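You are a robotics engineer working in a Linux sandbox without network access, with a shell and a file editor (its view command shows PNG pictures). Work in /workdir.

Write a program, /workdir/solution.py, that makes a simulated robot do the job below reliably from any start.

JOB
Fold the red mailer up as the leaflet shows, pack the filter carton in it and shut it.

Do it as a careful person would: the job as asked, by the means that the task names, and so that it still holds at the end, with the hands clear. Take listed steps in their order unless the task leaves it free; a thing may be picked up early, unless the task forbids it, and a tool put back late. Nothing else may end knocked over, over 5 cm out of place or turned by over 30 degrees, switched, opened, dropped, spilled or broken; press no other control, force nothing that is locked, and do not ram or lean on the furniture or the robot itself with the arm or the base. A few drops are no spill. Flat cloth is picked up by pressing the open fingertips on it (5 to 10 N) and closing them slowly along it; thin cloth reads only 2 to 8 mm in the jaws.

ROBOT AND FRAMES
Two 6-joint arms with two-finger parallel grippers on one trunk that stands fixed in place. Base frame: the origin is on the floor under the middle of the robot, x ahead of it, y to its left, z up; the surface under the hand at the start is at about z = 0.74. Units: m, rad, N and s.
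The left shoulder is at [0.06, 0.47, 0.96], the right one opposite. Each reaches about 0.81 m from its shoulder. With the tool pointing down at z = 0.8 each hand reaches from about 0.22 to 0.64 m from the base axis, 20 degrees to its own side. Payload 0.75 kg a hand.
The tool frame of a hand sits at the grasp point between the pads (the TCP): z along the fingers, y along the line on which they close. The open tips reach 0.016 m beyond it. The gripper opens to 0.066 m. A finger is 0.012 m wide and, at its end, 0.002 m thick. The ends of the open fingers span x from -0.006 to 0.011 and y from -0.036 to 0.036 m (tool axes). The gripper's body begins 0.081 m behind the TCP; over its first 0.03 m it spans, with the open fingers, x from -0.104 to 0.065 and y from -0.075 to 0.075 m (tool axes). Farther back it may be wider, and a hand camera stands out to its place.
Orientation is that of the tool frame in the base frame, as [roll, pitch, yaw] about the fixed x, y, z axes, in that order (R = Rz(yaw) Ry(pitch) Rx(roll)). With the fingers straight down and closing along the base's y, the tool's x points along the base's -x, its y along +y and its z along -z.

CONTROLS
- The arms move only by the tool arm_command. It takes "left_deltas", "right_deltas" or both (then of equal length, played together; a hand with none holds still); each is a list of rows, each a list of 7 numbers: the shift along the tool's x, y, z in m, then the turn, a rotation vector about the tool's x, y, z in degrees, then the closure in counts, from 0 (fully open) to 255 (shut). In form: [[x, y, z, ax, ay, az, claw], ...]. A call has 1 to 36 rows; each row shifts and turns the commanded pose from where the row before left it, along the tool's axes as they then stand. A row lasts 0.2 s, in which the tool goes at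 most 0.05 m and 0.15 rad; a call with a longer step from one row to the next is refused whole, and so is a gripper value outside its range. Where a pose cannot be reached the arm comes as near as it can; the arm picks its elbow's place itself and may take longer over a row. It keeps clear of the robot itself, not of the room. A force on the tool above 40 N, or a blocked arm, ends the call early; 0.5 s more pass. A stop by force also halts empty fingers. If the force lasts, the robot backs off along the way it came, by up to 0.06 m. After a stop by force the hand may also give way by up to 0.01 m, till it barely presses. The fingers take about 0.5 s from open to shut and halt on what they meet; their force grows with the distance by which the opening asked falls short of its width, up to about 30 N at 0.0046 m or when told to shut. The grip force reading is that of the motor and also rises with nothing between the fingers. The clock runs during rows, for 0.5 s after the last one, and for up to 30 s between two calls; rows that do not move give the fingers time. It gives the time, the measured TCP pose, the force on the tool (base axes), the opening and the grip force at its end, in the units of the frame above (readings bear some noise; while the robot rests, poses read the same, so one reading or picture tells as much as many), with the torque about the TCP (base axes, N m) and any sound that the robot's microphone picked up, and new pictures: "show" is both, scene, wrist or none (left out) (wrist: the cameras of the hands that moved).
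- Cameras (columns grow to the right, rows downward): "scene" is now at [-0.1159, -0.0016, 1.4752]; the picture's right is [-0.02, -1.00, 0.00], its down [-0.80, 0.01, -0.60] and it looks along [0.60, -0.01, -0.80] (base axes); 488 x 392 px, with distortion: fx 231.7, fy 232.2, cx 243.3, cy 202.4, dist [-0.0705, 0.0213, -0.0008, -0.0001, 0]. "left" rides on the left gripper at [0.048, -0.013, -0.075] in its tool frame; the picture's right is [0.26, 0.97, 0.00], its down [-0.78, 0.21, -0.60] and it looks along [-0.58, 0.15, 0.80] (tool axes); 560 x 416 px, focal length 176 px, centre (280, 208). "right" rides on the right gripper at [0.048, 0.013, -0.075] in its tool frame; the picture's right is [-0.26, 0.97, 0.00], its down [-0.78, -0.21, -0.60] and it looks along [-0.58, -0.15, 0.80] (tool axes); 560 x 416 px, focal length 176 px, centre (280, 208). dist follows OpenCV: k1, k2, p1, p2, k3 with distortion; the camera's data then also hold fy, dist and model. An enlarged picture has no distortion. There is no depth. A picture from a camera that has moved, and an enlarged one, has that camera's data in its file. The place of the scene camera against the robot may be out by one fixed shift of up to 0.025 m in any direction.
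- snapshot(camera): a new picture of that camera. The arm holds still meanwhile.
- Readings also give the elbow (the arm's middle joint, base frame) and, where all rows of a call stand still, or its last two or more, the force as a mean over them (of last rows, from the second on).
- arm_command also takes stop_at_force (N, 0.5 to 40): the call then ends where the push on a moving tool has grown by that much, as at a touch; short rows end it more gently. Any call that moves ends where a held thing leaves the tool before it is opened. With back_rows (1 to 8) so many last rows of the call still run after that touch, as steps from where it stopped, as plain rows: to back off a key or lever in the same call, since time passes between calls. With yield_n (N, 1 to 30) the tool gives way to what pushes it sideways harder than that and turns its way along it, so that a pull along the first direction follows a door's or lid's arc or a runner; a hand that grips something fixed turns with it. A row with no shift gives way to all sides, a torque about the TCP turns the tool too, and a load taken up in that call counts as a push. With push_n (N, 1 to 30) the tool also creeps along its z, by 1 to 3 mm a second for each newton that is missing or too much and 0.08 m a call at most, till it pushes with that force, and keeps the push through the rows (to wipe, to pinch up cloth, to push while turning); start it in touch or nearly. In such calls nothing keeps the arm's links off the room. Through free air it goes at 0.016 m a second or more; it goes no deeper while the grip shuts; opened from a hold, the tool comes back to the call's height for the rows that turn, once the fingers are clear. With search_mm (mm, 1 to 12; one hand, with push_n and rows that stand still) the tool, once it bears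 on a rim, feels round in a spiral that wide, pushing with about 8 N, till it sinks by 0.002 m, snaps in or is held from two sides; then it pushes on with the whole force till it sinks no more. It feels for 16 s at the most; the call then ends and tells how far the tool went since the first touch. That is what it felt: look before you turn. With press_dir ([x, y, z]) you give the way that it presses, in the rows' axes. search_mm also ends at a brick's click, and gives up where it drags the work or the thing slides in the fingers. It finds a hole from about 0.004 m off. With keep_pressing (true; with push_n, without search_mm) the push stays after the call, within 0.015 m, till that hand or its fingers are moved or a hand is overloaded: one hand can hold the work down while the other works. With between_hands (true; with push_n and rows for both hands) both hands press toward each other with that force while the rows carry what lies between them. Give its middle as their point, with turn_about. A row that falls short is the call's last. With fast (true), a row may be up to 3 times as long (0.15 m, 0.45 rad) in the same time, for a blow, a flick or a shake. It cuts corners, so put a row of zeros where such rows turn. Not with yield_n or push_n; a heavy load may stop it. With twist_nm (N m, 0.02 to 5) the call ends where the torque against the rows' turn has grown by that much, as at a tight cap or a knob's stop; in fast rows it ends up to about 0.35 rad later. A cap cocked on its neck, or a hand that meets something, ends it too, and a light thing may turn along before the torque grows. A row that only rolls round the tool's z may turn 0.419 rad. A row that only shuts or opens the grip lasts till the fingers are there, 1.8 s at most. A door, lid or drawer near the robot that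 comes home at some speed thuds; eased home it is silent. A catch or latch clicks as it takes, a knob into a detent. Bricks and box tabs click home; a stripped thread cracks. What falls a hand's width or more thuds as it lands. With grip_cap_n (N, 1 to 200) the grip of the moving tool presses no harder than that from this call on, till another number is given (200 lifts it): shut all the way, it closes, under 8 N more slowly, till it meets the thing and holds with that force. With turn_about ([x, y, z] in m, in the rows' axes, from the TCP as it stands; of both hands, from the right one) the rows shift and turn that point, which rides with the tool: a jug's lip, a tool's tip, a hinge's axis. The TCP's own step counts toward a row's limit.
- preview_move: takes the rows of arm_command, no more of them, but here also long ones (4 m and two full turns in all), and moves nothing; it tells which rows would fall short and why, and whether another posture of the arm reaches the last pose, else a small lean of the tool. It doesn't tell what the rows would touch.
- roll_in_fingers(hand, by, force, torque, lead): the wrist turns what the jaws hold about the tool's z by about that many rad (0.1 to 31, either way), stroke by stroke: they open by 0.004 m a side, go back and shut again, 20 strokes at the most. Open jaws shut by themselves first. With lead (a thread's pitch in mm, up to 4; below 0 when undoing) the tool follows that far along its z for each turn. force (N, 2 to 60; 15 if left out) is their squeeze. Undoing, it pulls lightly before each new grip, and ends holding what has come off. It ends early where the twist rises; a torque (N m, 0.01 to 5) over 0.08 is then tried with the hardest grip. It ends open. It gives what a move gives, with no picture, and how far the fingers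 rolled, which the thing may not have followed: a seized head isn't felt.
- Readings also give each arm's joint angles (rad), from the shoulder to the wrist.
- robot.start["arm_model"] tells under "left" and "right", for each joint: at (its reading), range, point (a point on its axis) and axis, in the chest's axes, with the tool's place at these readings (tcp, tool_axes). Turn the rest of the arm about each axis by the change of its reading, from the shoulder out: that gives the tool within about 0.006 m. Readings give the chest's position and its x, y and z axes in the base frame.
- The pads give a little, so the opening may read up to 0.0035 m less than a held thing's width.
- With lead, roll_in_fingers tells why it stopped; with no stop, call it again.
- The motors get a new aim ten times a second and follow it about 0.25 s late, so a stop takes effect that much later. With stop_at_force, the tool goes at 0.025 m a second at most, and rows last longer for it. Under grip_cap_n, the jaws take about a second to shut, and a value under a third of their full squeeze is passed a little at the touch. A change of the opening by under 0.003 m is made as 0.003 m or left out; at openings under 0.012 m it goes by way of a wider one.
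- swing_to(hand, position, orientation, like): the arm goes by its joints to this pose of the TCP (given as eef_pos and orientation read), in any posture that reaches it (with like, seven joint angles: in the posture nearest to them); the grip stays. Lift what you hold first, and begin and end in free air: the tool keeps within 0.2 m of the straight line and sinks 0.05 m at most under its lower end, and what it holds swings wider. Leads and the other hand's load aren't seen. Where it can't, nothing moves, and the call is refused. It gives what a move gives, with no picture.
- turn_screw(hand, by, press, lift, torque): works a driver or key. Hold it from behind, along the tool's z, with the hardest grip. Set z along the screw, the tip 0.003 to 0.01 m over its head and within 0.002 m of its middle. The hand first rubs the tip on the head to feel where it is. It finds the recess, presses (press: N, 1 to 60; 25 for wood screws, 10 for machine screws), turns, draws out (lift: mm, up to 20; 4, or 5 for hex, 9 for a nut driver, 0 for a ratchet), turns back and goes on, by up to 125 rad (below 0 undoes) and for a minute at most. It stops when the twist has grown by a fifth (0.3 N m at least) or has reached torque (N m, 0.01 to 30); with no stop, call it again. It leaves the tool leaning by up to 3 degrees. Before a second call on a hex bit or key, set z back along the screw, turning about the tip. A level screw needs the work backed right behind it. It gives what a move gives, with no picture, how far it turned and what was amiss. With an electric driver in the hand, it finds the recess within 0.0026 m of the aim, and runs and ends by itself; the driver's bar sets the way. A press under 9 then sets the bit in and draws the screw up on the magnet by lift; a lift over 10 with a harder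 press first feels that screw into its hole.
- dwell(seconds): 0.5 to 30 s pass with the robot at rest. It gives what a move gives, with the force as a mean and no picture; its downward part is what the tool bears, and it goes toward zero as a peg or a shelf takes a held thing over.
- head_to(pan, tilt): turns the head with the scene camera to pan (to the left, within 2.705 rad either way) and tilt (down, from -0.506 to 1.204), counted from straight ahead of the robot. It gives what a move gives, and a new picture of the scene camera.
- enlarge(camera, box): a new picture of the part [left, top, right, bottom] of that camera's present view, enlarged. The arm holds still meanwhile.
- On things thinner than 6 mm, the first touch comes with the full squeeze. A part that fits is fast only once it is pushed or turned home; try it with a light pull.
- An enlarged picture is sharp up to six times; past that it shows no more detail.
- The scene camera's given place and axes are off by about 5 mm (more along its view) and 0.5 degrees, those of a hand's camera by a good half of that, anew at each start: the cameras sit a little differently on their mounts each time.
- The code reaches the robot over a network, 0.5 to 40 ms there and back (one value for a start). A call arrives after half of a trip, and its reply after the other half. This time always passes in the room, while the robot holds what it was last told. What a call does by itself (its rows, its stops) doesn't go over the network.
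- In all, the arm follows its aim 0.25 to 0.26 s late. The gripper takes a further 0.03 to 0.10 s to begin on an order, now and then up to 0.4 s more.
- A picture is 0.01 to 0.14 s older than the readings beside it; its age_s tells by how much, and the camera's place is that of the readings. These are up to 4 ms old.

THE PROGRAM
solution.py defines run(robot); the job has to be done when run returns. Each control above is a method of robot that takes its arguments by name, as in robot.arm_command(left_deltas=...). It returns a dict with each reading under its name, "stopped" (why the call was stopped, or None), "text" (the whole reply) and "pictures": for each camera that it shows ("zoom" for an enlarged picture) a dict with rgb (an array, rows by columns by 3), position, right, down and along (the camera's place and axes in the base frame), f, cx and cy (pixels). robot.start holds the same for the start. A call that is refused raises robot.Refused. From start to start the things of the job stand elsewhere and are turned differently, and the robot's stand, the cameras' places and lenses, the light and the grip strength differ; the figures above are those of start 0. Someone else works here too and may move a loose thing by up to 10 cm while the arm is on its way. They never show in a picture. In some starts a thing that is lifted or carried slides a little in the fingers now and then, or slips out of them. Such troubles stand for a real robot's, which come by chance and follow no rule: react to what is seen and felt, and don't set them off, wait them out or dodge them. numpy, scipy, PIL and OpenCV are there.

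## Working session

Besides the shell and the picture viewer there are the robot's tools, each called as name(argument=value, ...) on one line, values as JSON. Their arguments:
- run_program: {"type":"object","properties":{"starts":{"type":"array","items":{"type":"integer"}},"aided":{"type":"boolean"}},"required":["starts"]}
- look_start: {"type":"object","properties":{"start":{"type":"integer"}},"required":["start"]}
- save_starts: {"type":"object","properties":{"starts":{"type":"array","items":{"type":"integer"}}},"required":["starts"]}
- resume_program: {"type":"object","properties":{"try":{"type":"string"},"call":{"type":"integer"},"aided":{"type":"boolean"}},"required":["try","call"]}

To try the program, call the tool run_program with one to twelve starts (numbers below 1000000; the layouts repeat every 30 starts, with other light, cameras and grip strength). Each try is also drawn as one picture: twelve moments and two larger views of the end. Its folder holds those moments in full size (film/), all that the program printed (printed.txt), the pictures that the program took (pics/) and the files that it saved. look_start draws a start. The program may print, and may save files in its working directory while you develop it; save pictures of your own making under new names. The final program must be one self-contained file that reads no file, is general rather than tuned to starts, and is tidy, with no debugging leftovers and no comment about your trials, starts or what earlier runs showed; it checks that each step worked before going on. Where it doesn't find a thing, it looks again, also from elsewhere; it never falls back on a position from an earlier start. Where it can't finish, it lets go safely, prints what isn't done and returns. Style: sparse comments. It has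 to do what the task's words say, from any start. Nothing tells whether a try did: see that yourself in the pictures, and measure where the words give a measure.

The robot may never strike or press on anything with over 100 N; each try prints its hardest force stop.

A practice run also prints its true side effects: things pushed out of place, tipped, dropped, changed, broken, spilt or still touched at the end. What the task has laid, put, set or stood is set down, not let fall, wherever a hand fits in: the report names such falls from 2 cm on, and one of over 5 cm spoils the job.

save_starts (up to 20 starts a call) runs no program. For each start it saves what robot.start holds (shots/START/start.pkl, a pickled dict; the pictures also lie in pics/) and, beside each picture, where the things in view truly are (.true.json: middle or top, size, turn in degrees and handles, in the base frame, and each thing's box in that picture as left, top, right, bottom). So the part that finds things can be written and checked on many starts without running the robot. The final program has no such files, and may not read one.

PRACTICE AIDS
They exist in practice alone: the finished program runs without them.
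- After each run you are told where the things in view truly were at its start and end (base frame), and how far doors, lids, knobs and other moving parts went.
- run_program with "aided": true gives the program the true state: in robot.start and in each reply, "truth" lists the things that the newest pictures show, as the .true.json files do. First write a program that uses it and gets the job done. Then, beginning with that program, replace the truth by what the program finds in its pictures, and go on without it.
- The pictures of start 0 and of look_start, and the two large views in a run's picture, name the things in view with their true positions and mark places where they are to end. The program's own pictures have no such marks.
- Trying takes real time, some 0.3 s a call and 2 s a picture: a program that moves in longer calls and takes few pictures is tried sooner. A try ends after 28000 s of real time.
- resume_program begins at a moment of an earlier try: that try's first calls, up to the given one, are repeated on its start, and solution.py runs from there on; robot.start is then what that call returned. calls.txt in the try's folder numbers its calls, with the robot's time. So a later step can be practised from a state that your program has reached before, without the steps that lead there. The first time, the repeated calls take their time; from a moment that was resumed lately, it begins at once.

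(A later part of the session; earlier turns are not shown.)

run_program(starts=[156,157,158,159,160,161,162,163,164,165,166,167])

```text
start 156: the program ran to its end; ended at 965 s after 391 calls; force stops 0; side effects: none; picture: runs/086_start156/film.png
truly, at the start (base frame, m): red mailer middle [0.428, -0.032, 0.741], turned -26.0 degrees; filter carton middle [0.343, -0.255, 0.754], turned 91.0 degrees; red mailer inside top [0.43, -0.028, 0.743], turned -26.0 degrees; red mailer left back ear middle [0.366, 0.085, 0.741], turned to 0.0 degrees (shut 90.0, open 0.0); red mailer left outer wall middle [0.325, 0.019, 0.741], turned to -0.0 degrees (shut 90.0, open 0.0); red mailer left wall top middle [0.298, 0.033, 0.741], turned to -0.0 degrees (shut 90.0, open 0.0); red mailer left inner wall middle [0.272, 0.045, 0.741], turned to -0.0 degrees (shut 90.0, open 0.0); red mailer left lid wing middle [0.411, 0.15, 0.741], turned to 0.0 degrees (shut 90.0, open 0.0); red mailer back wall middle [0.463, 0.039, 0.741], turned to -0.0 degrees (shut 90.0, open 0.0); red mailer left front ear middle [0.298, -0.053, 0.741], turned to -0.0 degrees (shut 90.0, open 0.0); red mailer lid middle [0.497, 0.107, 0.741], turned to -0.0 degrees (shut 90.0, open 0.0); red mailer front wall middle [0.394, -0.101, 0.741], turned to 0.0 degrees (shut 90.0, open 0.0); red mailer tuck flap middle [0.529, 0.172, 0.741], turned to -0.0 degrees (shut 90.0, open 0.0); red mailer right back ear middle [0.558, -0.01, 0.741], turned to 0.0 degrees (shut 90.0, open 0.0); red mailer right lid wing middle [0.583, 0.065, 0.741], turned to 0.0 degrees (shut 90.0, open 0.0); red mailer right outer wall middle [0.532, -0.082, 0.741], turned to -0.0 degrees (shut 90.0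, open 0.0)
truly, at the end (base frame, m): red mailer middle [0.389, 0.007, 0.741], turned -91.0 degrees; filter carton middle [0.396, 0.008, 0.757], turned 0.0 degrees; red mailer inside top [0.393, 0.007, 0.743], turned -91.0 degrees; red mailer left wall top middle [0.39, 0.092, 0.795], turned to 84.8 degrees (shut 90.0, open 0.0); red mailer left front ear middle [0.361, 0.093, 0.767], turned to 89.4 degrees (shut 90.0, open 0.0); red mailer left outer wall middle [0.39, 0.096, 0.768], turned to 89.5 degrees (shut 90.0, open 0.0); red mailer right wall top middle [0.387, -0.078, 0.795], turned to 82.7 degrees (shut 90.0, open 0.0); red mailer left inner wall middle [0.39, 0.088, 0.769], turned to 94.4 degrees (shut 90.0, open 0.0); red mailer left lid wing middle [0.391, 0.084, 0.773], turned to 88.8 degrees (shut 90.0, open 0.0); red mailer right front ear middle [0.358, -0.078, 0.767], turned to 89.4 degrees (shut 90.0, open 0.0); red mailer right outer wall middle [0.387, -0.081, 0.768], turned to 89.5 degrees (shut 90.0, open 0.0); red mailer right inner wall middle [0.387, -0.074, 0.77], turned to 96.4 degrees (shut 90.0, open 0.0); red mailer right lid wing middle [0.388, -0.07, 0.773], turned to 89.0 degrees (shut 90.0, open 0.0); hair towel middle [0.376, 0.526, 0.763], its own corners [[0.356, 0.517, 0.745], [0.482, 0.429, 0.748], [0.467, 0.61, 0.745], [0.265, 0.662, 0.745]], 33% lying open; red mailer right back ear middle [0.416, -0.079, 0.766], turned to 89.4 degrees (shut 90.0, open 0.0); red mailer lid middle [0.389, 0.007, 0.792], turned to 91.5 degrees (shut 90.0, open 0.0)
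truly, parts that move: red mailer left back ear turns from 90 (shut) to 0 (open) degrees: 0 at the start, -18.5 to 148.8 on the way, 89.4 at the end; red mailer left outer wall turns from 90 (shut) to 0 (open) degrees: -0 at the start, -0 to 90.2 on the way, 89.5 at the end; red mailer left wall top turns from 90 (shut) to 0 (open) degrees: -0 at the start, -0 to 96.2 on the way, 84.8 at the end; red mailer left inner wall turns from 90 (shut) to 0 (open) degrees: -0 at the start, -0 to 100.9 on the way, 94.4 at the end; red mailer left lid wing turns from 90 (shut) to 0 (open) degrees: 0 at the start, 0 to 148.9 on the way, 88.8 at the end; red mailer back wall turns from 90 (shut) to 0 (open) degrees: -0 at the start, -0.1 to 144.4 on the way, 91.2 at the end; red mailer left front ear turns from 90 (shut) to 0 (open) degrees: -0 at the start, -15.8 to 145.2 on the way, 89.4 at the end; red mailer lid turns from 90 (shut) to 0 (open) degrees: -0 at the start, -5.3 to 91.5 on the way, 91.5 at the end
The mailer is folded, packed and shut.

start 157: the program ran to its end; ended at 968 s after 391 calls; force stops 0; side effects: none; picture: runs/086_start157/film.png
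truly, at the start (base frame, m): red mailer middle [0.309, -0.033, 0.741], turned -100.0 degrees; filter carton middle [0.472, -0.268, 0.754], turned -114.0 degrees; red mailer inside top [0.313, -0.033, 0.743], turned -100.0 degrees; red mailer right inner wall middle [0.28, -0.204, 0.741], turned to -0.0 degrees (shut 90.0, open 0.0); red mailer right back ear middle [0.367, -0.151, 0.741], turned to 0.0 degrees (shut 90.0, open 0.0); red mailer right wall top middle [0.285, -0.176, 0.741], turned to -0.0 degrees (shut 90.0, open 0.0); red mailer right lid wing middle [0.446, -0.154, 0.741], turned to 0.0 degrees (shut 90.0, open 0.0); red mailer right outer wall middle [0.29, -0.146, 0.741], turned to -0.0 degrees (shut 90.0, open 0.0); red mailer front wall middle [0.233, -0.02, 0.741], turned to 0.0 degrees (shut 90.0, open 0.0); red mailer left outer wall middle [0.329, 0.081, 0.741], turned to -0.0 degrees (shut 90.0, open 0.0); red mailer left front ear middle [0.252, 0.086, 0.741], turned to -0.0 degrees (shut 90.0, open 0.0); red mailer left wall top middle [0.334, 0.11, 0.741], turned to -0.0 degrees (shut 90.0, open 0.0); red mailer back wall middle [0.386, -0.046, 0.741], turned to -0.0 degrees (shut 90.0, open 0.0); red mailer left back ear middle [0.403, 0.06, 0.741], turned to 0.0 degrees (shut 90.0, open 0.0); red mailer left inner wall middle [0.339, 0.139, 0.741], turned to -0.0 degrees (shut 90.0, open 0.0); red mailer right front ear middle [0.216, -0.125, 0.741], turned to -0.0 degrees (shut 90.0, open 0.0)
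truly, at the end (base frame, m): red mailer middle [0.377, 0.009, 0.741], turned -89.0 degrees; filter carton middle [0.384, 0.01, 0.757], turned 180.0 degrees; red mailer inside top [0.381, 0.009, 0.743], turned -89.0 degrees; red mailer left wall top middle [0.376, 0.094, 0.795], turned to 84.3 degrees (shut 90.0, open 0.0); hair towel middle [0.376, 0.476, 0.763], its own corners [[0.356, 0.467, 0.745], [0.482, 0.379, 0.748], [0.467, 0.56, 0.745], [0.265, 0.612, 0.745]], 33% lying open; red mailer left front ear middle [0.346, 0.093, 0.767], turned to 89.4 degrees (shut 90.0, open 0.0); red mailer right wall top middle [0.379, -0.076, 0.795], turned to 87.1 degrees (shut 90.0, open 0.0); red mailer left outer wall middle [0.376, 0.097, 0.768], turned to 89.5 degrees (shut 90.0, open 0.0); red mailer left inner wall middle [0.376, 0.09, 0.769], turned to 94.9 degrees (shut 90.0, open 0.0); red mailer left lid wing middle [0.377, 0.086, 0.773], turned to 90.2 degrees (shut 90.0, open 0.0); red mailer right front ear middle [0.349, -0.077, 0.767], turned to 89.4 degrees (shut 90.0, open 0.0); red mailer right outer wall middle [0.379, -0.08, 0.768], turned to 89.5 degrees (shut 90.0, open 0.0); red mailer left back ear middle [0.404, 0.094, 0.766], turned to 89.4 degrees (shut 90.0, open 0.0); red mailer right inner wall middle [0.379, -0.073, 0.769], turned to 92.1 degrees (shut 90.0, open 0.0); red mailer right lid wing middle [0.379, -0.069, 0.773], turned to 88.8 degrees (shut 90.0, open 0.0); red mailer right back ear middle [0.407, -0.076, 0.766], turned to 89.4 degrees (shut 90.0, open 0.0)
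truly, parts that move: red mailer right inner wall turns from 90 (shut) to 0 (open) degrees: -0 at the start, -0 to 108.2 on the way, 92.1 at the end; red mailer right back ear turns from 90 (shut) to 0 (open) degrees: 0 at the start, -16.7 to 141 on the way, 89.4 at the end; red mailer right wall top turns from 90 (shut) to 0 (open) degrees: -0 at the start, -0 to 98.4 on the way, 87.1 at the end; red mailer right lid wing turns from 90 (shut) to 0 (open) degrees: 0 at the start, -0.8 to 148.9 on the way, 88.8 at the end; red mailer right outer wall turns from 90 (shut) to 0 (open) degrees: -0 at the start, -0.1 to 90.3 on the way, 89.5 at the end; red mailer front wall turns from 90 (shut) to 0 (open) degrees: 0 at the start, 0 to 140.8 on the way, 89.3 at the end; red mailer left outer wall turns from 90 (shut) to 0 (open) degrees: -0 at the start, -0 to 90.3 on the way, 89.5 at the end; red mailer left front ear turns from 90 (shut) to 0 (open) degrees: -0 at the start, -12.8 to 145.6 on the way, 89.4 at the end
Broke off trying to set the carton aside: the carton is not between the fingers
The mailer is folded, packed and shut.

start 158: the program ran to its end; ended at 930 s after 373 calls; force stops 0; side effects: none; picture: runs/086_start158/film.png
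truly, at the start (base frame, m): red mailer middle [0.337, 0.039, 0.741], turned -110.0 degrees; filter carton middle [0.409, -0.227, 0.754], turned 76.0 degrees; red mailer inside top [0.341, 0.038, 0.743], turned -110.0 degrees; red mailer left front ear middle [0.302, 0.166, 0.741], turned to -0.0 degrees (shut 90.0, open 0.0); red mailer left outer wall middle [0.376, 0.148, 0.741], turned to -0.0 degrees (shut 90.0, open 0.0); red mailer left wall top middle [0.386, 0.176, 0.741], turned to -0.0 degrees (shut 90.0, open 0.0); red mailer left inner wall middle [0.396, 0.203, 0.741], turned to -0.0 degrees (shut 90.0, open 0.0); red mailer front wall middle [0.264, 0.066, 0.741], turned to 0.0 degrees (shut 90.0, open 0.0); red mailer left back ear middle [0.446, 0.114, 0.741], turned to 0.0 degrees (shut 90.0, open 0.0); red mailer back wall middle [0.411, 0.013, 0.741], turned to -0.0 degrees (shut 90.0, open 0.0); red mailer right back ear middle [0.373, -0.087, 0.741], turned to 0.0 degrees (shut 90.0, open 0.0); red mailer right inner wall middle [0.279, -0.124, 0.741], turned to 0.0 degrees (shut 90.0, open 0.0); red mailer right lid wing middle [0.451, -0.104, 0.741], turned to 0.0 degrees (shut 90.0, open 0.0); red mailer right wall top middle [0.288, -0.097, 0.741], turned to -0.0 degrees (shut 90.0, open 0.0); red mailer right outer wall middle [0.299, -0.069, 0.741], turned to -0.0 degrees (shut 90.0, open 0.0); red mailer left lid wing middle [0.516, 0.077, 0.741], turned to 0.0 degrees (shut 90.0, open 0.0)
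truly, at the end (base frame, m): red mailer middle [0.398, 0.012, 0.741], turned -92.0 degrees; filter carton middle [0.408, 0.009, 0.757], turned -2.0 degrees; red mailer inside top [0.402, 0.012, 0.743], turned -92.0 degrees; red mailer left wall top middle [0.401, 0.097, 0.795], turned to 82.6 degrees (shut 90.0, open 0.0); red mailer left front ear middle [0.372, 0.098, 0.767], turned to 89.4 degrees (shut 90.0, open 0.0); red mailer left outer wall middle [0.401, 0.1, 0.768], turned to 89.5 degrees (shut 90.0, open 0.0); red mailer right wall top middle [0.395, -0.073, 0.795], turned to 82.6 degrees (shut 90.0, open 0.0); red mailer left inner wall middle [0.401, 0.093, 0.77], turned to 96.5 degrees (shut 90.0, open 0.0); red mailer left lid wing middle [0.402, 0.089, 0.773], turned to 89.0 degrees (shut 90.0, open 0.0); red mailer left back ear middle [0.43, 0.096, 0.766], turned to 89.4 degrees (shut 90.0, open 0.0); red mailer right front ear middle [0.365, -0.072, 0.767], turned to 89.4 degrees (shut 90.0, open 0.0); red mailer right outer wall middle [0.395, -0.077, 0.768], turned to 89.5 degrees (shut 90.0, open 0.0); red mailer right inner wall middle [0.395, -0.07, 0.77], turned to 96.5 degrees (shut 90.0, open 0.0); red mailer right lid wing middle [0.396, -0.066, 0.773], turned to 88.8 degrees (shut 90.0, open 0.0); red mailer right back ear middle [0.424, -0.074, 0.766], turned to 89.4 degrees (shut 90.0, open 0.0); hair towel middle [0.426, 0.526, 0.763], its own corners [[0.406, 0.517, 0.745], [0.532, 0.429, 0.748], [0.517, 0.61, 0.745], [0.315, 0.662, 0.745]], 33% lying open
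truly, parts that move: red mailer left front ear turns from 90 (shut) to 0 (open) degrees: -0 at the start, -12.6 to 145.6 on the way, 89.4 at the end; red mailer left outer wall turns from 90 (shut) to 0 (open) degrees: -0 at the start, -0 to 90.4 on the way, 89.5 at the end; red mailer left wall top turns from 90 (shut) to 0 (open) degrees: -0 at the start, -0.1 to 92.6 on the way, 82.6 at the end; red mailer left inner wall turns from 90 (shut) to 0 (open) degrees: -0 at the start, -0 to 111.6 on the way, 96.5 at the end; red mailer front wall turns from 90 (shut) to 0 (open) degrees: 0 at the start, 0 to 140.7 on the way, 89.3 at the end; red mailer left back ear turns from 90 (shut) to 0 (open) degrees: 0 at the start, -14 to 147.2 on the way, 89.4 at the end; red mailer back wall turns from 90 (shut) to 0 (open) degrees: -0 at the start, -0 to 142.8 on the way, 91.2 at the end; red mailer right back ear turns from 90 (shut) to 0 (open) degrees: 0 at the start, -14 to 141.8 on the way, 89.4 at the end
The mailer is folded, packed and shut.

start 159: the program ran to its end; ended at 1029 s after 422 calls; force stops 0; side effects: none; picture: runs/086_start159/film.png
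truly, at the start (base frame, m): red mailer middle [0.4, -0.072, 0.741], turned 54.0 degrees; filter carton middle [0.502, -0.257, 0.754], turned 96.0 degrees; red mailer inside top [0.396, -0.07, 0.743], turned 54.0 degrees; red mailer right lid wing middle [0.329, 0.097, 0.741], turned to 0.0 degrees (shut 90.0, open 0.0); red mailer right back ear middle [0.4, 0.06, 0.741], turned to 0.0 degrees (shut 90.0, open 0.0); red mailer lid middle [0.274, 0.018, 0.741], turned to -0.0 degrees (shut 90.0, open 0.0); red mailer back wall middle [0.336, -0.026, 0.741], turned to -0.0 degrees (shut 90.0, open 0.0); red mailer right outer wall middle [0.466, 0.022, 0.741], turned to -0.0 degrees (shut 90.0, open 0.0); red mailer tuck flap middle [0.215, 0.06, 0.741], turned to -0.0 degrees (shut 90.0, open 0.0); red mailer right wall top middle [0.484, 0.046, 0.741], turned to -0.0 degrees (shut 90.0, open 0.0); red mailer right inner wall middle [0.501, 0.07, 0.741], turned to -0.0 degrees (shut 90.0, open 0.0); red mailer left front ear middle [0.4, -0.204, 0.741], turned to -0.0 degrees (shut 90.0, open 0.0); red mailer left lid wing middle [0.217, -0.06, 0.741], turned to 0.0 degrees (shut 90.0, open 0.0); red mailer left inner wall middle [0.298, -0.213, 0.741], turned to 0.0 degrees (shut 90.0, open 0.0); red mailer left wall top middle [0.315, -0.19, 0.741], turned to 0.0 degrees (shut 90.0, open 0.0); red mailer left outer wall middle [0.333, -0.165, 0.741], turned to -0.0 degrees (shut 90.0, open 0.0)
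truly, at the end (base frame, m): red mailer middle [0.367, 0.021, 0.741], turned -90.0 degrees; filter carton middle [0.376, 0.019, 0.757], turned -180.0 degrees; red mailer inside top [0.371, 0.021, 0.743], turned -90.0 degrees; red mailer left wall top middle [0.366, 0.106, 0.795], turned to 82.1 degrees (shut 90.0, open 0.0); red mailer left front ear middle [0.337, 0.105, 0.767], turned to 89.4 degrees (shut 90.0, open 0.0); red mailer left outer wall middle [0.366, 0.109, 0.768], turned to 89.5 degrees (shut 90.0, open 0.0); red mailer right wall top middle [0.367, -0.065, 0.795], turned to 83.1 degrees (shut 90.0, open 0.0); red mailer left inner wall middle [0.366, 0.102, 0.77], turned to 97.0 degrees (shut 90.0, open 0.0); red mailer left lid wing middle [0.367, 0.098, 0.773], turned to 90.0 degrees (shut 90.0, open 0.0); red mailer right front ear middle [0.338, -0.065, 0.767], turned to 89.4 degrees (shut 90.0, open 0.0); red mailer left back ear middle [0.395, 0.106, 0.766], turned to 89.4 degrees (shut 90.0, open 0.0); red mailer right outer wall middle [0.367, -0.068, 0.768], turned to 89.5 degrees (shut 90.0, open 0.0); red mailer right inner wall middle [0.367, -0.061, 0.77], turned to 96.1 degrees (shut 90.0, open 0.0); red mailer right lid wing middle [0.368, -0.057, 0.773], turned to 89.1 degrees (shut 90.0, open 0.0); red mailer right back ear middle [0.396, -0.064, 0.766], turned to 89.4 degrees (shut 90.0, open 0.0); hair towel middle [0.426, 0.526, 0.763], its own corners [[0.406, 0.517, 0.745], [0.532, 0.429, 0.748], [0.517, 0.61, 0.745], [0.315, 0.662, 0.745]], 33% lying open
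truly, parts that move: red mailer right lid wing turns from 90 (shut) to 0 (open) degrees: 0 at the start, -4.7 to 149.6 on the way, 89.1 at the end; red mailer right back ear turns from 90 (shut) to 0 (open) degrees: 0 at the start, -17.4 to 142.4 on the way, 89.4 at the end; red mailer lid turns from 90 (shut) to 0 (open) degrees: -0 at the start, -5 to 91.5 on the way, 91.5 at the end; red mailer back wall turns from 90 (shut) to 0 (open) degrees: -0 at the start, -0.1 to 144 on the way, 91.2 at the end; red mailer right outer wall turns from 90 (shut) to 0 (open) degrees: -0 at the start, -0.1 to 90.4 on the way, 89.5 at the end; red mailer tuck flap turns from 90 (shut) to 0 (open) degrees: -0 at the start, -0 to 126.3 on the way, 88 at the end; red mailer right wall top turns from 90 (shut) to 0 (open) degrees: -0 at the start, -0.1 to 98.2 on the way, 83.1 at the end; red mailer right inner wall turns from 90 (shut) to 0 (open) degrees: -0 at the start, -0 to 104.5 on the way, 96.1 at the end
The mailer is folded, packed and shut.

start 160: the program ran to its end; ended at 1018 s after 412 calls; force stops 0; side effects: none; picture: runs/086_start160/film.png
truly, at the start (base frame, m): red mailer middle [0.38, 0.038, 0.741], turned -65.0 degrees; filter carton middle [0.49, -0.276, 0.754], turned -47.0 degrees; red mailer inside top [0.383, 0.04, 0.743], turned -65.0 degrees; red mailer left outer wall middle [0.33, 0.142, 0.741], turned to -0.0 degrees (shut 90.0, open 0.0); red mailer left wall top middle [0.317, 0.169, 0.741], turned to -0.0 degrees (shut 90.0, open 0.0); red mailer left front ear middle [0.264, 0.102, 0.741], turned to -0.0 degrees (shut 90.0, open 0.0); red mailer left inner wall middle [0.305, 0.195, 0.741], turned to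 -0.0 degrees (shut 90.0, open 0.0); red mailer left back ear middle [0.403, 0.168, 0.741], turned to 0.0 degrees (shut 90.0, open 0.0); red mailer front wall middle [0.309, 0.005, 0.741], turned to 0.0 degrees (shut 90.0, open 0.0); red mailer back wall middle [0.45, 0.072, 0.741], turned to -0.0 degrees (shut 90.0, open 0.0); red mailer right front ear middle [0.357, -0.092, 0.741], turned to -0.0 degrees (shut 90.0, open 0.0); red mailer right inner wall middle [0.454, -0.119, 0.741], turned to -0.0 degrees (shut 90.0, open 0.0); red mailer left lid wing middle [0.478, 0.192, 0.741], turned to 0.0 degrees (shut 90.0, open 0.0); red mailer right wall top middle [0.442, -0.093, 0.741], turned to -0.0 degrees (shut 90.0, open 0.0); red mailer lid middle [0.519, 0.105, 0.741], turned to -0.0 degrees (shut 90.0, open 0.0); red mailer right outer wall middle [0.429, -0.066, 0.741], turned to -0.0 degrees (shut 90.0, open 0.0)
truly, at the end (base frame, m): red mailer middle [0.381, -0.005, 0.741], turned -90.0 degrees; filter carton middle [0.389, -0.002, 0.757], turned 0.0 degrees; red mailer inside top [0.385, -0.005, 0.743], turned -90.0 degrees; red mailer left wall top middle [0.381, 0.08, 0.795], turned to 84.0 degrees (shut 90.0, open 0.0); red mailer left front ear middle [0.352, 0.08, 0.767], turned to 89.4 degrees (shut 90.0, open 0.0); red mailer left outer wall middle [0.381, 0.084, 0.768], turned to 89.5 degrees (shut 90.0, open 0.0); red mailer right wall top middle [0.38, -0.09, 0.795], turned to 86.4 degrees (shut 90.0, open 0.0); red mailer left inner wall middle [0.381, 0.076, 0.77], turned to 95.2 degrees (shut 90.0, open 0.0); red mailer left lid wing middle [0.382, 0.072, 0.773], turned to 89.1 degrees (shut 90.0, open 0.0); red mailer right front ear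 middle [0.351, -0.09, 0.767], turned to 89.4 degrees (shut 90.0, open 0.0); red mailer left back ear middle [0.41, 0.08, 0.766], turned to 89.4 degrees (shut 90.0, open 0.0); red mailer right outer wall middle [0.38, -0.093, 0.768], turned to 89.5 degrees (shut 90.0, open 0.0); hair towel middle [0.426, 0.476, 0.763], its own corners [[0.406, 0.467, 0.745], [0.532, 0.379, 0.748], [0.517, 0.56, 0.745], [0.315, 0.612, 0.745]], 33% lying open; red mailer right inner wall middle [0.38, -0.086, 0.769], turned to 92.8 degrees (shut 90.0, open 0.0); red mailer right lid wing middle [0.381, -0.082, 0.773], turned to 89.1 degrees (shut 90.0, open 0.0); red mailer right back ear middle [0.409, -0.09, 0.766], turned to 89.4 degrees (shut 90.0, open 0.0)
truly, parts that move: red mailer left outer wall turns from 90 (shut) to 0 (open) degrees: -0 at the start, -0.1 to 90.2 on the way, 89.5 at the end; red mailer left wall top turns from 90 (shut) to 0 (open) degrees: -0 at the start, -0.1 to 93.5 on the way, 84 at the end; red mailer left front ear turns from 90 (shut) to 0 (open) degrees: -0 at the start, -13.8 to 145.9 on the way, 89.4 at the end; red mailer left inner wall turns from 90 (shut) to 0 (open) degrees: -0 at the start, -0 to 103.6 on the way, 95.2 at the end; red mailer left back ear turns from 90 (shut) to 0 (open) degrees: 0 at the start, -17.8 to 146.8 on the way, 89.4 at the end; red mailer front wall turns from 90 (shut) to 0 (open) degrees: 0 at the start, 0 to 141.3 on the way, 89.3 at the end; red mailer back wall turns from 90 (shut) to 0 (open) degrees: -0 at the start, -0.1 to 144.1 on the way, 91.2 at the end; red mailer right front ear turns from 90 (shut) to 0 (open) degrees: -0 at the start, -13.8 to 140.3 on the way, 89.4 at the end
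The mailer is folded, packed and shut.

start 161: the program ran to its end; ended at 933 s after 369 calls; force stops 0; side effects: none; picture: runs/086_start161/film.png
truly, at the start (base frame, m): red mailer middle [0.344, -0.007, 0.741], turned -95.0 degrees; filter carton middle [0.462, -0.27, 0.754], turned 82.0 degrees; red mailer inside top [0.348, -0.007, 0.743], turned -95.0 degrees; red mailer left outer wall middle [0.354, 0.108, 0.741], turned to -0.0 degrees (shut 90.0, open 0.0); red mailer left wall top middle [0.356, 0.138, 0.741], turned to -0.0 degrees (shut 90.0, open 0.0); red mailer right inner wall middle [0.329, -0.18, 0.741], turned to -0.0 degrees (shut 90.0, open 0.0); red mailer left front ear middle [0.277, 0.107, 0.741], turned to -0.0 degrees (shut 90.0, open 0.0); red mailer left inner wall middle [0.359, 0.167, 0.741], turned to -0.0 degrees (shut 90.0, open 0.0); red mailer right wall top middle [0.331, -0.151, 0.741], turned to -0.0 degrees (shut 90.0, open 0.0); red mailer left back ear middle [0.429, 0.094, 0.741], turned to 0.0 degrees (shut 90.0, open 0.0); red mailer right outer wall middle [0.334, -0.121, 0.741], turned to -0.0 degrees (shut 90.0, open 0.0); red mailer front wall middle [0.266, 0.0, 0.741], turned to 0.0 degrees (shut 90.0, open 0.0); red mailer right back ear middle [0.411, -0.12, 0.741], turned to 0.0 degrees (shut 90.0, open 0.0); red mailer back wall middle [0.422, -0.013, 0.741], turned to -0.0 degrees (shut 90.0, open 0.0); red mailer right front ear middle [0.258, -0.107, 0.741], turned to -0.0 degrees (shut 90.0, open 0.0); red mailer left lid wing middle [0.507, 0.076, 0.741], turned to 0.0 degrees (shut 90.0, open 0.0)
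truly, at the end (base frame, m): red mailer middle [0.396, 0.002, 0.741], turned -90.0 degrees; filter carton middle [0.404, 0.003, 0.757], turned 0.0 degrees; red mailer inside top [0.4, 0.002, 0.743], turned -90.0 degrees; hair towel middle [0.326, 0.476, 0.763], its own corners [[0.306, 0.467, 0.745], [0.432, 0.379, 0.748], [0.417, 0.56, 0.745], [0.215, 0.612, 0.745]], 33% lying open; red mailer left wall top middle [0.397, 0.087, 0.795], turned to 83.3 degrees (shut 90.0, open 0.0); red mailer right wall top middle [0.396, -0.084, 0.795], turned to 82.2 degrees (shut 90.0, open 0.0); red mailer left front ear middle [0.367, 0.087, 0.767], turned to 89.4 degrees (shut 90.0, open 0.0); red mailer left outer wall middle [0.397, 0.09, 0.768], turned to 89.5 degrees (shut 90.0, open 0.0); red mailer right front ear middle [0.366, -0.083, 0.767], turned to 89.4 degrees (shut 90.0, open 0.0); red mailer left inner wall middle [0.397, 0.083, 0.77], turned to 95.8 degrees (shut 90.0, open 0.0); red mailer right outer wall middle [0.396, -0.087, 0.768], turned to 89.5 degrees (shut 90.0, open 0.0); red mailer left lid wing middle [0.397, 0.079, 0.773], turned to 89.7 degrees (shut 90.0, open 0.0); red mailer right inner wall middle [0.396, -0.08, 0.77], turned to 96.9 degrees (shut 90.0, open 0.0); red mailer right lid wing middle [0.397, -0.076, 0.773], turned to 89.1 degrees (shut 90.0, open 0.0); red mailer left back ear middle [0.425, 0.087, 0.766], turned to 89.4 degrees (shut 90.0, open 0.0); red mailer right back ear middle [0.425, -0.084, 0.766], turned to 89.4 degrees (shut 90.0, open 0.0)
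truly, parts that move: red mailer left outer wall turns from 90 (shut) to 0 (open) degrees: -0 at the start, -0 to 90.4 on the way, 89.5 at the end; red mailer left wall top turns from 90 (shut) to 0 (open) degrees: -0 at the start, -0 to 95.3 on the way, 83.3 at the end; red mailer right inner wall turns from 90 (shut) to 0 (open) degrees: -0 at the start, -0 to 108.2 on the way, 96.9 at the end; red mailer left front ear turns from 90 (shut) to 0 (open) degrees: -0 at the start, -11.9 to 147.7 on the way, 89.4 at the end; red mailer left inner wall turns from 90 (shut) to 0 (open) degrees: -0 at the start, -0 to 111.9 on the way, 95.8 at the end; red mailer right wall top turns from 90 (shut) to 0 (open) degrees: -0 at the start, -0 to 98.4 on the way, 82.2 at the end; red mailer left back ear turns from 90 (shut) to 0 (open) degrees: 0 at the start, -16.5 to 148.5 on the way, 89.4 at the end; red mailer right outer wall turns from 90 (shut) to 0 (open) degrees: -0 at the start, -0.1 to 90.4 on the way, 89.5 at the end
The mailer is folded, packed and shut.

start 162: the program ran to its end; ended at 931 s after 373 calls; force stops 0; side effects: none; picture: runs/086_start162/film.png
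truly, at the start (base frame, m): red mailer middle [0.387, -0.052, 0.741], turned -101.0 degrees; filter carton middle [0.525, -0.29, 0.754], turned 148.0 degrees; red mailer inside top [0.391, -0.052, 0.743], turned -101.0 degrees; red mailer left front ear middle [0.333, 0.069, 0.741], turned to -0.0 degrees (shut 90.0, open 0.0); red mailer left outer wall middle [0.41, 0.061, 0.741], turned to -0.0 degrees (shut 90.0, open 0.0); red mailer left wall top middle [0.416, 0.09, 0.741], turned to -0.0 degrees (shut 90.0, open 0.0); red mailer right inner wall middle [0.353, -0.222, 0.741], turned to 0.0 degrees (shut 90.0, open 0.0); red mailer left inner wall middle [0.422, 0.119, 0.741], turned to -0.0 degrees (shut 90.0, open 0.0); red mailer front wall middle [0.311, -0.036, 0.741], turned to 0.0 degrees (shut 90.0, open 0.0); red mailer right wall top middle [0.358, -0.194, 0.741], turned to -0.0 degrees (shut 90.0, open 0.0); red mailer left back ear middle [0.484, 0.038, 0.741], turned to 0.0 degrees (shut 90.0, open 0.0); red mailer right back ear middle [0.441, -0.172, 0.741], turned to 0.0 degrees (shut 90.0, open 0.0); red mailer right outer wall middle [0.364, -0.164, 0.741], turned to -0.0 degrees (shut 90.0, open 0.0); red mailer right lid wing middle [0.52, -0.177, 0.741], turned to 0.0 degrees (shut 90.0, open 0.0); red mailer back wall middle [0.464, -0.067, 0.741], turned to -0.0 degrees (shut 90.0, open 0.0); red mailer right front ear middle [0.291, -0.141, 0.741], turned to -0.0 degrees (shut 90.0, open 0.0)
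truly, at the end (base frame, m): red mailer middle [0.392, 0.023, 0.741], turned -93.0 degrees; filter carton middle [0.4, 0.025, 0.757], turned 175.0 degrees; red mailer inside top [0.396, 0.023, 0.743], turned -93.0 degrees; red mailer left wall top middle [0.397, 0.108, 0.795], turned to 82.6 degrees (shut 90.0, open 0.0); red mailer right wall top middle [0.387, -0.062, 0.795], turned to 83.3 degrees (shut 90.0, open 0.0); red mailer left outer wall middle [0.397, 0.111, 0.768], turned to 89.5 degrees (shut 90.0, open 0.0); red mailer right front ear middle [0.357, -0.06, 0.767], turned to 89.4 degrees (shut 90.0, open 0.0); red mailer left inner wall middle [0.397, 0.104, 0.77], turned to 96.6 degrees (shut 90.0, open 0.0); red mailer right outer wall middle [0.387, -0.065, 0.768], turned to 89.5 degrees (shut 90.0, open 0.0); red mailer left lid wing middle [0.397, 0.099, 0.773], turned to 90.9 degrees (shut 90.0, open 0.0); red mailer right inner wall middle [0.387, -0.058, 0.77], turned to 95.9 degrees (shut 90.0, open 0.0); red mailer right lid wing middle [0.388, -0.054, 0.773], turned to 88.8 degrees (shut 90.0, open 0.0); hair towel middle [0.476, 0.476, 0.763], its own corners [[0.456, 0.467, 0.745], [0.582, 0.379, 0.748], [0.567, 0.56, 0.745], [0.365, 0.612, 0.745]], 33% lying open; red mailer left back ear middle [0.425, 0.106, 0.766], turned to 89.4 degrees (shut 90.0, open 0.0); red mailer right back ear middle [0.415, -0.064, 0.766], turned to 89.4 degrees (shut 90.0, open 0.0); red mailer front wall middle [0.34, 0.026, 0.768], turned to 89.3 degrees (shut 90.0, open 0.0)
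truly, parts that move: red mailer left front ear turns from 90 (shut) to 0 (open) degrees: -0 at the start, -14.9 to 147.4 on the way, 89.4 at the end; red mailer left outer wall turns from 90 (shut) to 0 (open) degrees: -0 at the start, -0.6 to 90.4 on the way, 89.5 at the end; red mailer left wall top turns from 90 (shut) to 0 (open) degrees: -0 at the start, -0 to 94.5 on the way, 82.6 at the end; red mailer right inner wall turns from 90 (shut) to 0 (open) degrees: 0 at the start, 0 to 107.1 on the way, 95.9 at the end; red mailer left inner wall turns from 90 (shut) to 0 (open) degrees: -0 at the start, -0 to 108.4 on the way, 96.6 at the end; red mailer front wall turns from 90 (shut) to 0 (open) degrees: 0 at the start, 0 to 141.8 on the way, 89.3 at the end; red mailer right wall top turns from 90 (shut) to 0 (open) degrees: -0 at the start, -0 to 98.4 on the way, 83.3 at the end; red mailer left back ear turns from 90 (shut) to 0 (open) degrees: 0 at the start, -17.5 to 150.6 on the way, 89.4 at the end
The mailer is folded, packed and shut.

start 163: the program ran to its end; ended at 966 s after 394 calls; force stops 0; side effects: none; picture: runs/086_start163/film.png
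truly, at the start (base frame, m): red mailer middle [0.401, -0.014, 0.741], turned 135.0 degrees; filter carton middle [0.397, -0.32, 0.754], turned 63.0 degrees; red mailer inside top [0.398, -0.017, 0.743], turned 135.0 degrees; red mailer right outer wall middle [0.319, 0.067, 0.741], turned to -0.0 degrees (shut 90.0, open 0.0); red mailer right wall top middle [0.298, 0.088, 0.741], turned to -0.0 degrees (shut 90.0, open 0.0); red mailer right front ear middle [0.378, 0.116, 0.741], turned to -0.0 degrees (shut 90.0, open 0.0); red mailer right inner wall middle [0.277, 0.108, 0.741], turned to -0.0 degrees (shut 90.0, open 0.0); red mailer left lid wing middle [0.361, -0.192, 0.741], turned to 0.0 degrees (shut 90.0, open 0.0); red mailer right back ear middle [0.271, 0.007, 0.741], turned to 0.0 degrees (shut 90.0, open 0.0); red mailer front wall middle [0.455, 0.042, 0.741], turned to 0.0 degrees (shut 90.0, open 0.0); red mailer back wall middle [0.346, -0.07, 0.741], turned to -0.0 degrees (shut 90.0, open 0.0); red mailer left back ear middle [0.424, -0.144, 0.741], turned to 0.0 degrees (shut 90.0, open 0.0); red mailer tuck flap middle [0.242, -0.176, 0.741], turned to -0.0 degrees (shut 90.0, open 0.0); red mailer right lid wing middle [0.224, -0.057, 0.741], turned to -0.0 degrees (shut 90.0, open 0.0); red mailer lid middle [0.293, -0.124, 0.741], turned to -0.0 degrees (shut 90.0, open 0.0); red mailer left inner wall middle [0.525, -0.136, 0.741], turned to -0.0 degrees (shut 90.0, open 0.0)
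truly, at the end (base frame, m): red mailer middle [0.373, 0.012, 0.741], turned -88.0 degrees; red mailer inside top [0.377, 0.013, 0.743], turned -88.0 degrees; red mailer left wall top middle [0.371, 0.098, 0.795], turned to 84.0 degrees (shut 90.0, open 0.0); red mailer left front ear middle [0.341, 0.097, 0.767], turned to 89.4 degrees (shut 90.0, open 0.0); red mailer right wall top middle [0.375, -0.073, 0.795], turned to 86.9 degrees (shut 90.0, open 0.0); red mailer left outer wall middle [0.371, 0.101, 0.768], turned to 89.5 degrees (shut 90.0, open 0.0); red mailer left inner wall middle [0.371, 0.094, 0.77], turned to 95.2 degrees (shut 90.0, open 0.0); red mailer left lid wing middle [0.372, 0.09, 0.773], turned to 89.0 degrees (shut 90.0, open 0.0); red mailer right front ear middle [0.346, -0.073, 0.767], turned to 89.4 degrees (shut 90.0, open 0.0); red mailer right outer wall middle [0.375, -0.076, 0.768], turned to 89.5 degrees (shut 90.0, open 0.0); red mailer left back ear middle [0.4, 0.098, 0.766], turned to 89.4 degrees (shut 90.0, open 0.0); red mailer right inner wall middle [0.375, -0.069, 0.769], turned to 92.3 degrees (shut 90.0, open 0.0); red mailer right lid wing middle [0.376, -0.065, 0.773], turned to 88.8 degrees (shut 90.0, open 0.0); hair towel middle [0.476, 0.476, 0.763], its own corners [[0.456, 0.467, 0.745], [0.582, 0.379, 0.748], [0.567, 0.56, 0.745], [0.365, 0.612, 0.745]], 33% lying open; red mailer lid middle [0.374, 0.012, 0.792], turned to 91.5 degrees (shut 90.0, open 0.0); red mailer front wall middle [0.321, 0.011, 0.768], turned to 89.3 degrees (shut 90.0, open 0.0)
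truly, parts that move: red mailer right outer wall turns from 90 (shut) to 0 (open) degrees: -0 at the start, -0.1 to 90.4 on the way, 89.5 at the end; red mailer right wall top turns from 90 (shut) to 0 (open) degrees: -0 at the start, -0 to 98.1 on the way, 86.9 at the end; red mailer right front ear turns from 90 (shut) to 0 (open) degrees: -0 at the start, -14 to 143.2 on the way, 89.4 at the end; red mailer right inner wall turns from 90 (shut) to 0 (open) degrees: -0 at the start, -0 to 100.3 on the way, 92.3 at the end; red mailer left lid wing turns from 90 (shut) to 0 (open) degrees: 0 at the start, 0 to 149.3 on the way, 89 at the end; red mailer right back ear turns from 90 (shut) to 0 (open) degrees: 0 at the start, -17.1 to 141 on the way, 89.4 at the end; red mailer front wall turns from 90 (shut) to 0 (open) degrees: 0 at the start, 0 to 141.4 on the way, 89.3 at the end; red mailer back wall turns from 90 (shut) to 0 (open) degrees: -0 at the start, -0 to 143.9 on the way, 91.2 at the end
The mailer is folded, packed and shut.

start 164: the program ran to its end; ended at 966 s after 387 calls; force stops 0; side effects: none; picture: runs/086_start164/film.png
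truly, at the start (base frame, m): red mailer middle [0.335, -0.039, 0.741], turned -98.0 degrees; filter carton middle [0.474, -0.262, 0.754], turned 90.0 degrees; red mailer inside top [0.339, -0.04, 0.743], turned -98.0 degrees; red mailer left outer wall middle [0.352, 0.075, 0.741], turned to -0.0 degrees (shut 90.0, open 0.0); red mailer left wall top middle [0.356, 0.104, 0.741], turned to -0.0 degrees (shut 90.0, open 0.0); red mailer left inner wall middle [0.36, 0.133, 0.741], turned to -0.0 degrees (shut 90.0, open 0.0); red mailer left front ear middle [0.275, 0.078, 0.741], turned to -0.0 degrees (shut 90.0, open 0.0); red mailer right inner wall middle [0.311, -0.211, 0.741], turned to -0.0 degrees (shut 90.0, open 0.0); red mailer left back ear middle [0.426, 0.056, 0.741], turned to 0.0 degrees (shut 90.0, open 0.0); red mailer right back ear middle [0.396, -0.156, 0.741], turned to 0.0 degrees (shut 90.0, open 0.0); red mailer right wall top middle [0.315, -0.182, 0.741], turned to -0.0 degrees (shut 90.0, open 0.0); red mailer right outer wall middle [0.319, -0.153, 0.741], turned to -0.0 degrees (shut 90.0, open 0.0); red mailer right lid wing middle [0.475, -0.156, 0.741], turned to 0.0 degrees (shut 90.0, open 0.0); red mailer front wall middle [0.258, -0.028, 0.741], turned to 0.0 degrees (shut 90.0, open 0.0); red mailer back wall middle [0.413, -0.05, 0.741], turned to -0.0 degrees (shut 90.0, open 0.0); red mailer left lid wing middle [0.503, 0.034, 0.741], turned to 0.0 degrees (shut 90.0, open 0.0)
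truly, at the end (base frame, m): red mailer middle [0.394, 0.013, 0.741], turned -90.0 degrees; filter carton middle [0.402, 0.015, 0.757], turned 0.0 degrees; red mailer inside top [0.398, 0.013, 0.743], turned -90.0 degrees; hair towel middle [0.376, 0.476, 0.763], its own corners [[0.356, 0.467, 0.745], [0.482, 0.379, 0.748], [0.467, 0.56, 0.745], [0.265, 0.612, 0.745]], 33% lying open; red mailer left wall top middle [0.394, 0.099, 0.795], turned to 83.5 degrees (shut 90.0, open 0.0); red mailer left front ear middle [0.364, 0.098, 0.767], turned to 89.4 degrees (shut 90.0, open 0.0); red mailer left outer wall middle [0.394, 0.102, 0.768], turned to 89.5 degrees (shut 90.0, open 0.0); red mailer right wall top middle [0.395, -0.072, 0.795], turned to 81.7 degrees (shut 90.0, open 0.0); red mailer left inner wall middle [0.394, 0.095, 0.77], turned to 95.7 degrees (shut 90.0, open 0.0); red mailer left lid wing middle [0.394, 0.091, 0.773], turned to 89.4 degrees (shut 90.0, open 0.0); red mailer right front ear middle [0.365, -0.072, 0.767], turned to 89.4 degrees (shut 90.0, open 0.0); red mailer left back ear middle [0.422, 0.099, 0.766], turned to 89.4 degrees (shut 90.0, open 0.0); red mailer right outer wall middle [0.395, -0.075, 0.768], turned to 89.5 degrees (shut 90.0, open 0.0); red mailer right inner wall middle [0.395, -0.068, 0.77], turned to 97.5 degrees (shut 90.0, open 0.0); red mailer right lid wing middle [0.395, -0.064, 0.773], turned to 89.1 degrees (shut 90.0, open 0.0); red mailer right back ear middle [0.423, -0.072, 0.766], turned to 89.5 degrees (shut 90.0, open 0.0)
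truly, parts that move: red mailer left outer wall turns from 90 (shut) to 0 (open) degrees: -0 at the start, -0 to 90.4 on the way, 89.5 at the end; red mailer left wall top turns from 90 (shut) to 0 (open) degrees: -0 at the start, -0.1 to 97.5 on the way, 83.5 at the end; red mailer left inner wall turns from 90 (shut) to 0 (open) degrees: -0 at the start, -0 to 106.8 on the way, 95.7 at the end; red mailer left front ear turns from 90 (shut) to 0 (open) degrees: -0 at the start, -12.6 to 147.6 on the way, 89.4 at the end; red mailer right inner wall turns from 90 (shut) to 0 (open) degrees: -0 at the start, -0 to 109.2 on the way, 97.5 at the end; red mailer left back ear turns from 90 (shut) to 0 (open) degrees: 0 at the start, -18.4 to 147.8 on the way, 89.4 at the end; red mailer right back ear turns from 90 (shut) to 0 (open) degrees: 0 at the start, -18.4 to 139.6 on the way, 89.5 at the end; red mailer right wall top turns from 90 (shut) to 0 (open) degrees: -0 at the start, -0 to 98.5 on the way, 81.7 at the end
The mailer is folded, packed and shut.

start 165: the program ran to its end; ended at 974 s after 395 calls; force stops 0; side effects: none; picture: runs/086_start165/film.png
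truly, at the start (base frame, m): red mailer middle [0.34, -0.021, 0.741], turned -110.0 degrees; filter carton middle [0.438, -0.249, 0.754], turned -47.0 degrees; red mailer inside top [0.344, -0.022, 0.743], turned -110.0 degrees; red mailer left outer wall middle [0.38, 0.087, 0.741], turned to -0.0 degrees (shut 90.0, open 0.0); red mailer left front ear middle [0.306, 0.106, 0.741], turned to -0.0 degrees (shut 90.0, open 0.0); red mailer left wall top middle [0.391, 0.115, 0.741], turned to -0.0 degrees (shut 90.0, open 0.0); red mailer left inner wall middle [0.401, 0.142, 0.741], turned to -0.0 degrees (shut 90.0, open 0.0); red mailer left back ear middle [0.449, 0.053, 0.741], turned to 0.0 degrees (shut 90.0, open 0.0); red mailer front wall middle [0.267, 0.006, 0.741], turned to 0.0 degrees (shut 90.0, open 0.0); red mailer back wall middle [0.413, -0.048, 0.741], turned to -0.0 degrees (shut 90.0, open 0.0); red mailer right back ear middle [0.374, -0.148, 0.741], turned to 0.0 degrees (shut 90.0, open 0.0); red mailer left lid wing middle [0.519, 0.015, 0.741], turned to 0.0 degrees (shut 90.0, open 0.0); red mailer right inner wall middle [0.279, -0.184, 0.741], turned to 0.0 degrees (shut 90.0, open 0.0); red mailer right wall top middle [0.289, -0.157, 0.741], turned to -0.0 degrees (shut 90.0, open 0.0); red mailer right lid wing middle [0.452, -0.165, 0.741], turned to 0.0 degrees (shut 90.0, open 0.0); red mailer right outer wall middle [0.3, -0.129, 0.741], turned to -0.0 degrees (shut 90.0, open 0.0)
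truly, at the end (base frame, m): red mailer middle [0.382, 0.012, 0.741], turned -92.0 degrees; filter carton middle [0.391, 0.014, 0.757], turned -2.0 degrees; red mailer inside top [0.386, 0.012, 0.743], turned -92.0 degrees; red mailer left wall top middle [0.386, 0.097, 0.795], turned to 82.4 degrees (shut 90.0, open 0.0); red mailer left front ear middle [0.356, 0.098, 0.767], turned to 89.4 degrees (shut 90.0, open 0.0); red mailer left outer wall middle [0.386, 0.101, 0.768], turned to 89.5 degrees (shut 90.0, open 0.0); red mailer left inner wall middle [0.385, 0.094, 0.77], turned to 96.8 degrees (shut 90.0, open 0.0); red mailer left lid wing middle [0.386, 0.089, 0.773], turned to 89.9 degrees (shut 90.0, open 0.0); red mailer right wall top middle [0.378, -0.073, 0.795], turned to 81.9 degrees (shut 90.0, open 0.0); red mailer left back ear middle [0.414, 0.096, 0.766], turned to 89.4 degrees (shut 90.0, open 0.0); red mailer right front ear middle [0.349, -0.072, 0.767], turned to 89.4 degrees (shut 90.0, open 0.0); red mailer right outer wall middle [0.378, -0.076, 0.768], turned to 89.5 degrees (shut 90.0, open 0.0); red mailer right inner wall middle [0.379, -0.069, 0.77], turned to 97.2 degrees (shut 90.0, open 0.0); red mailer right lid wing middle [0.379, -0.065, 0.773], turned to 88.8 degrees (shut 90.0, open 0.0); red mailer right back ear middle [0.407, -0.074, 0.766], turned to 89.4 degrees (shut 90.0, open 0.0); hair towel middle [0.426, 0.526, 0.763], its own corners [[0.406, 0.517, 0.745], [0.532, 0.429, 0.748], [0.517, 0.61, 0.745], [0.315, 0.662, 0.745]], 33% lying open
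truly, parts that move: red mailer left outer wall turns from 90 (shut) to 0 (open) degrees: -0 at the start, -0.1 to 90.4 on the way, 89.5 at the end; red mailer left front ear turns from 90 (shut) to 0 (open) degrees: -0 at the start, -12 to 145.8 on the way, 89.4 at the end; red mailer left wall top turns from 90 (shut) to 0 (open) degrees: -0 at the start, -0 to 93.3 on the way, 82.4 at the end; red mailer left inner wall turns from 90 (shut) to 0 (open) degrees: -0 at the start, -0 to 110.3 on the way, 96.8 at the end; red mailer left back ear turns from 90 (shut) to 0 (open) degrees: 0 at the start, -15.5 to 148.2 on the way, 89.4 at the end; red mailer front wall turns from 90 (shut) to 0 (open) degrees: 0 at the start, 0 to 140.4 on the way, 89.3 at the end; red mailer back wall turns from 90 (shut) to 0 (open) degrees: -0 at the start, -0.1 to 143.4 on the way, 91.2 at the end; red mailer right back ear turns from 90 (shut) to 0 (open) degrees: 0 at the start, -15.5 to 142.2 on the way, 89.4 at the end
The mailer is folded, packed and shut.

start 166: the program ran to its end; ended at 958 s after 384 calls; force stops 0; side effects: none; picture: runs/086_start166/film.png
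truly, at the start (base frame, m): red mailer middle [0.411, -0.02, 0.741], turned -26.0 degrees; filter carton middle [0.45, -0.255, 0.754], turned 43.0 degrees; red mailer inside top [0.413, -0.017, 0.743], turned -26.0 degrees; red mailer left back ear middle [0.349, 0.096, 0.741], turned to 0.0 degrees (shut 90.0, open 0.0); red mailer left outer wall middle [0.308, 0.031, 0.741], turned to -0.0 degrees (shut 90.0, open 0.0); red mailer left lid wing middle [0.394, 0.162, 0.741], turned to 0.0 degrees (shut 90.0, open 0.0); red mailer left wall top middle [0.281, 0.044, 0.741], turned to -0.0 degrees (shut 90.0, open 0.0); red mailer left inner wall middle [0.255, 0.057, 0.741], turned to -0.0 degrees (shut 90.0, open 0.0); red mailer back wall middle [0.445, 0.05, 0.741], turned to -0.0 degrees (shut 90.0, open 0.0); red mailer lid middle [0.479, 0.118, 0.741], turned to -0.0 degrees (shut 90.0, open 0.0); red mailer left front ear middle [0.281, -0.041, 0.741], turned to -0.0 degrees (shut 90.0, open 0.0); red mailer tuck flap middle [0.512, 0.183, 0.741], turned to -0.0 degrees (shut 90.0, open 0.0); red mailer front wall middle [0.376, -0.09, 0.741], turned to 0.0 degrees (shut 90.0, open 0.0); red mailer right back ear middle [0.541, 0.001, 0.741], turned to 0.0 degrees (shut 90.0, open 0.0); red mailer right lid wing middle [0.566, 0.076, 0.741], turned to 0.0 degrees (shut 90.0, open 0.0); red mailer right outer wall middle [0.514, -0.071, 0.741], turned to -0.0 degrees (shut 90.0, open 0.0)
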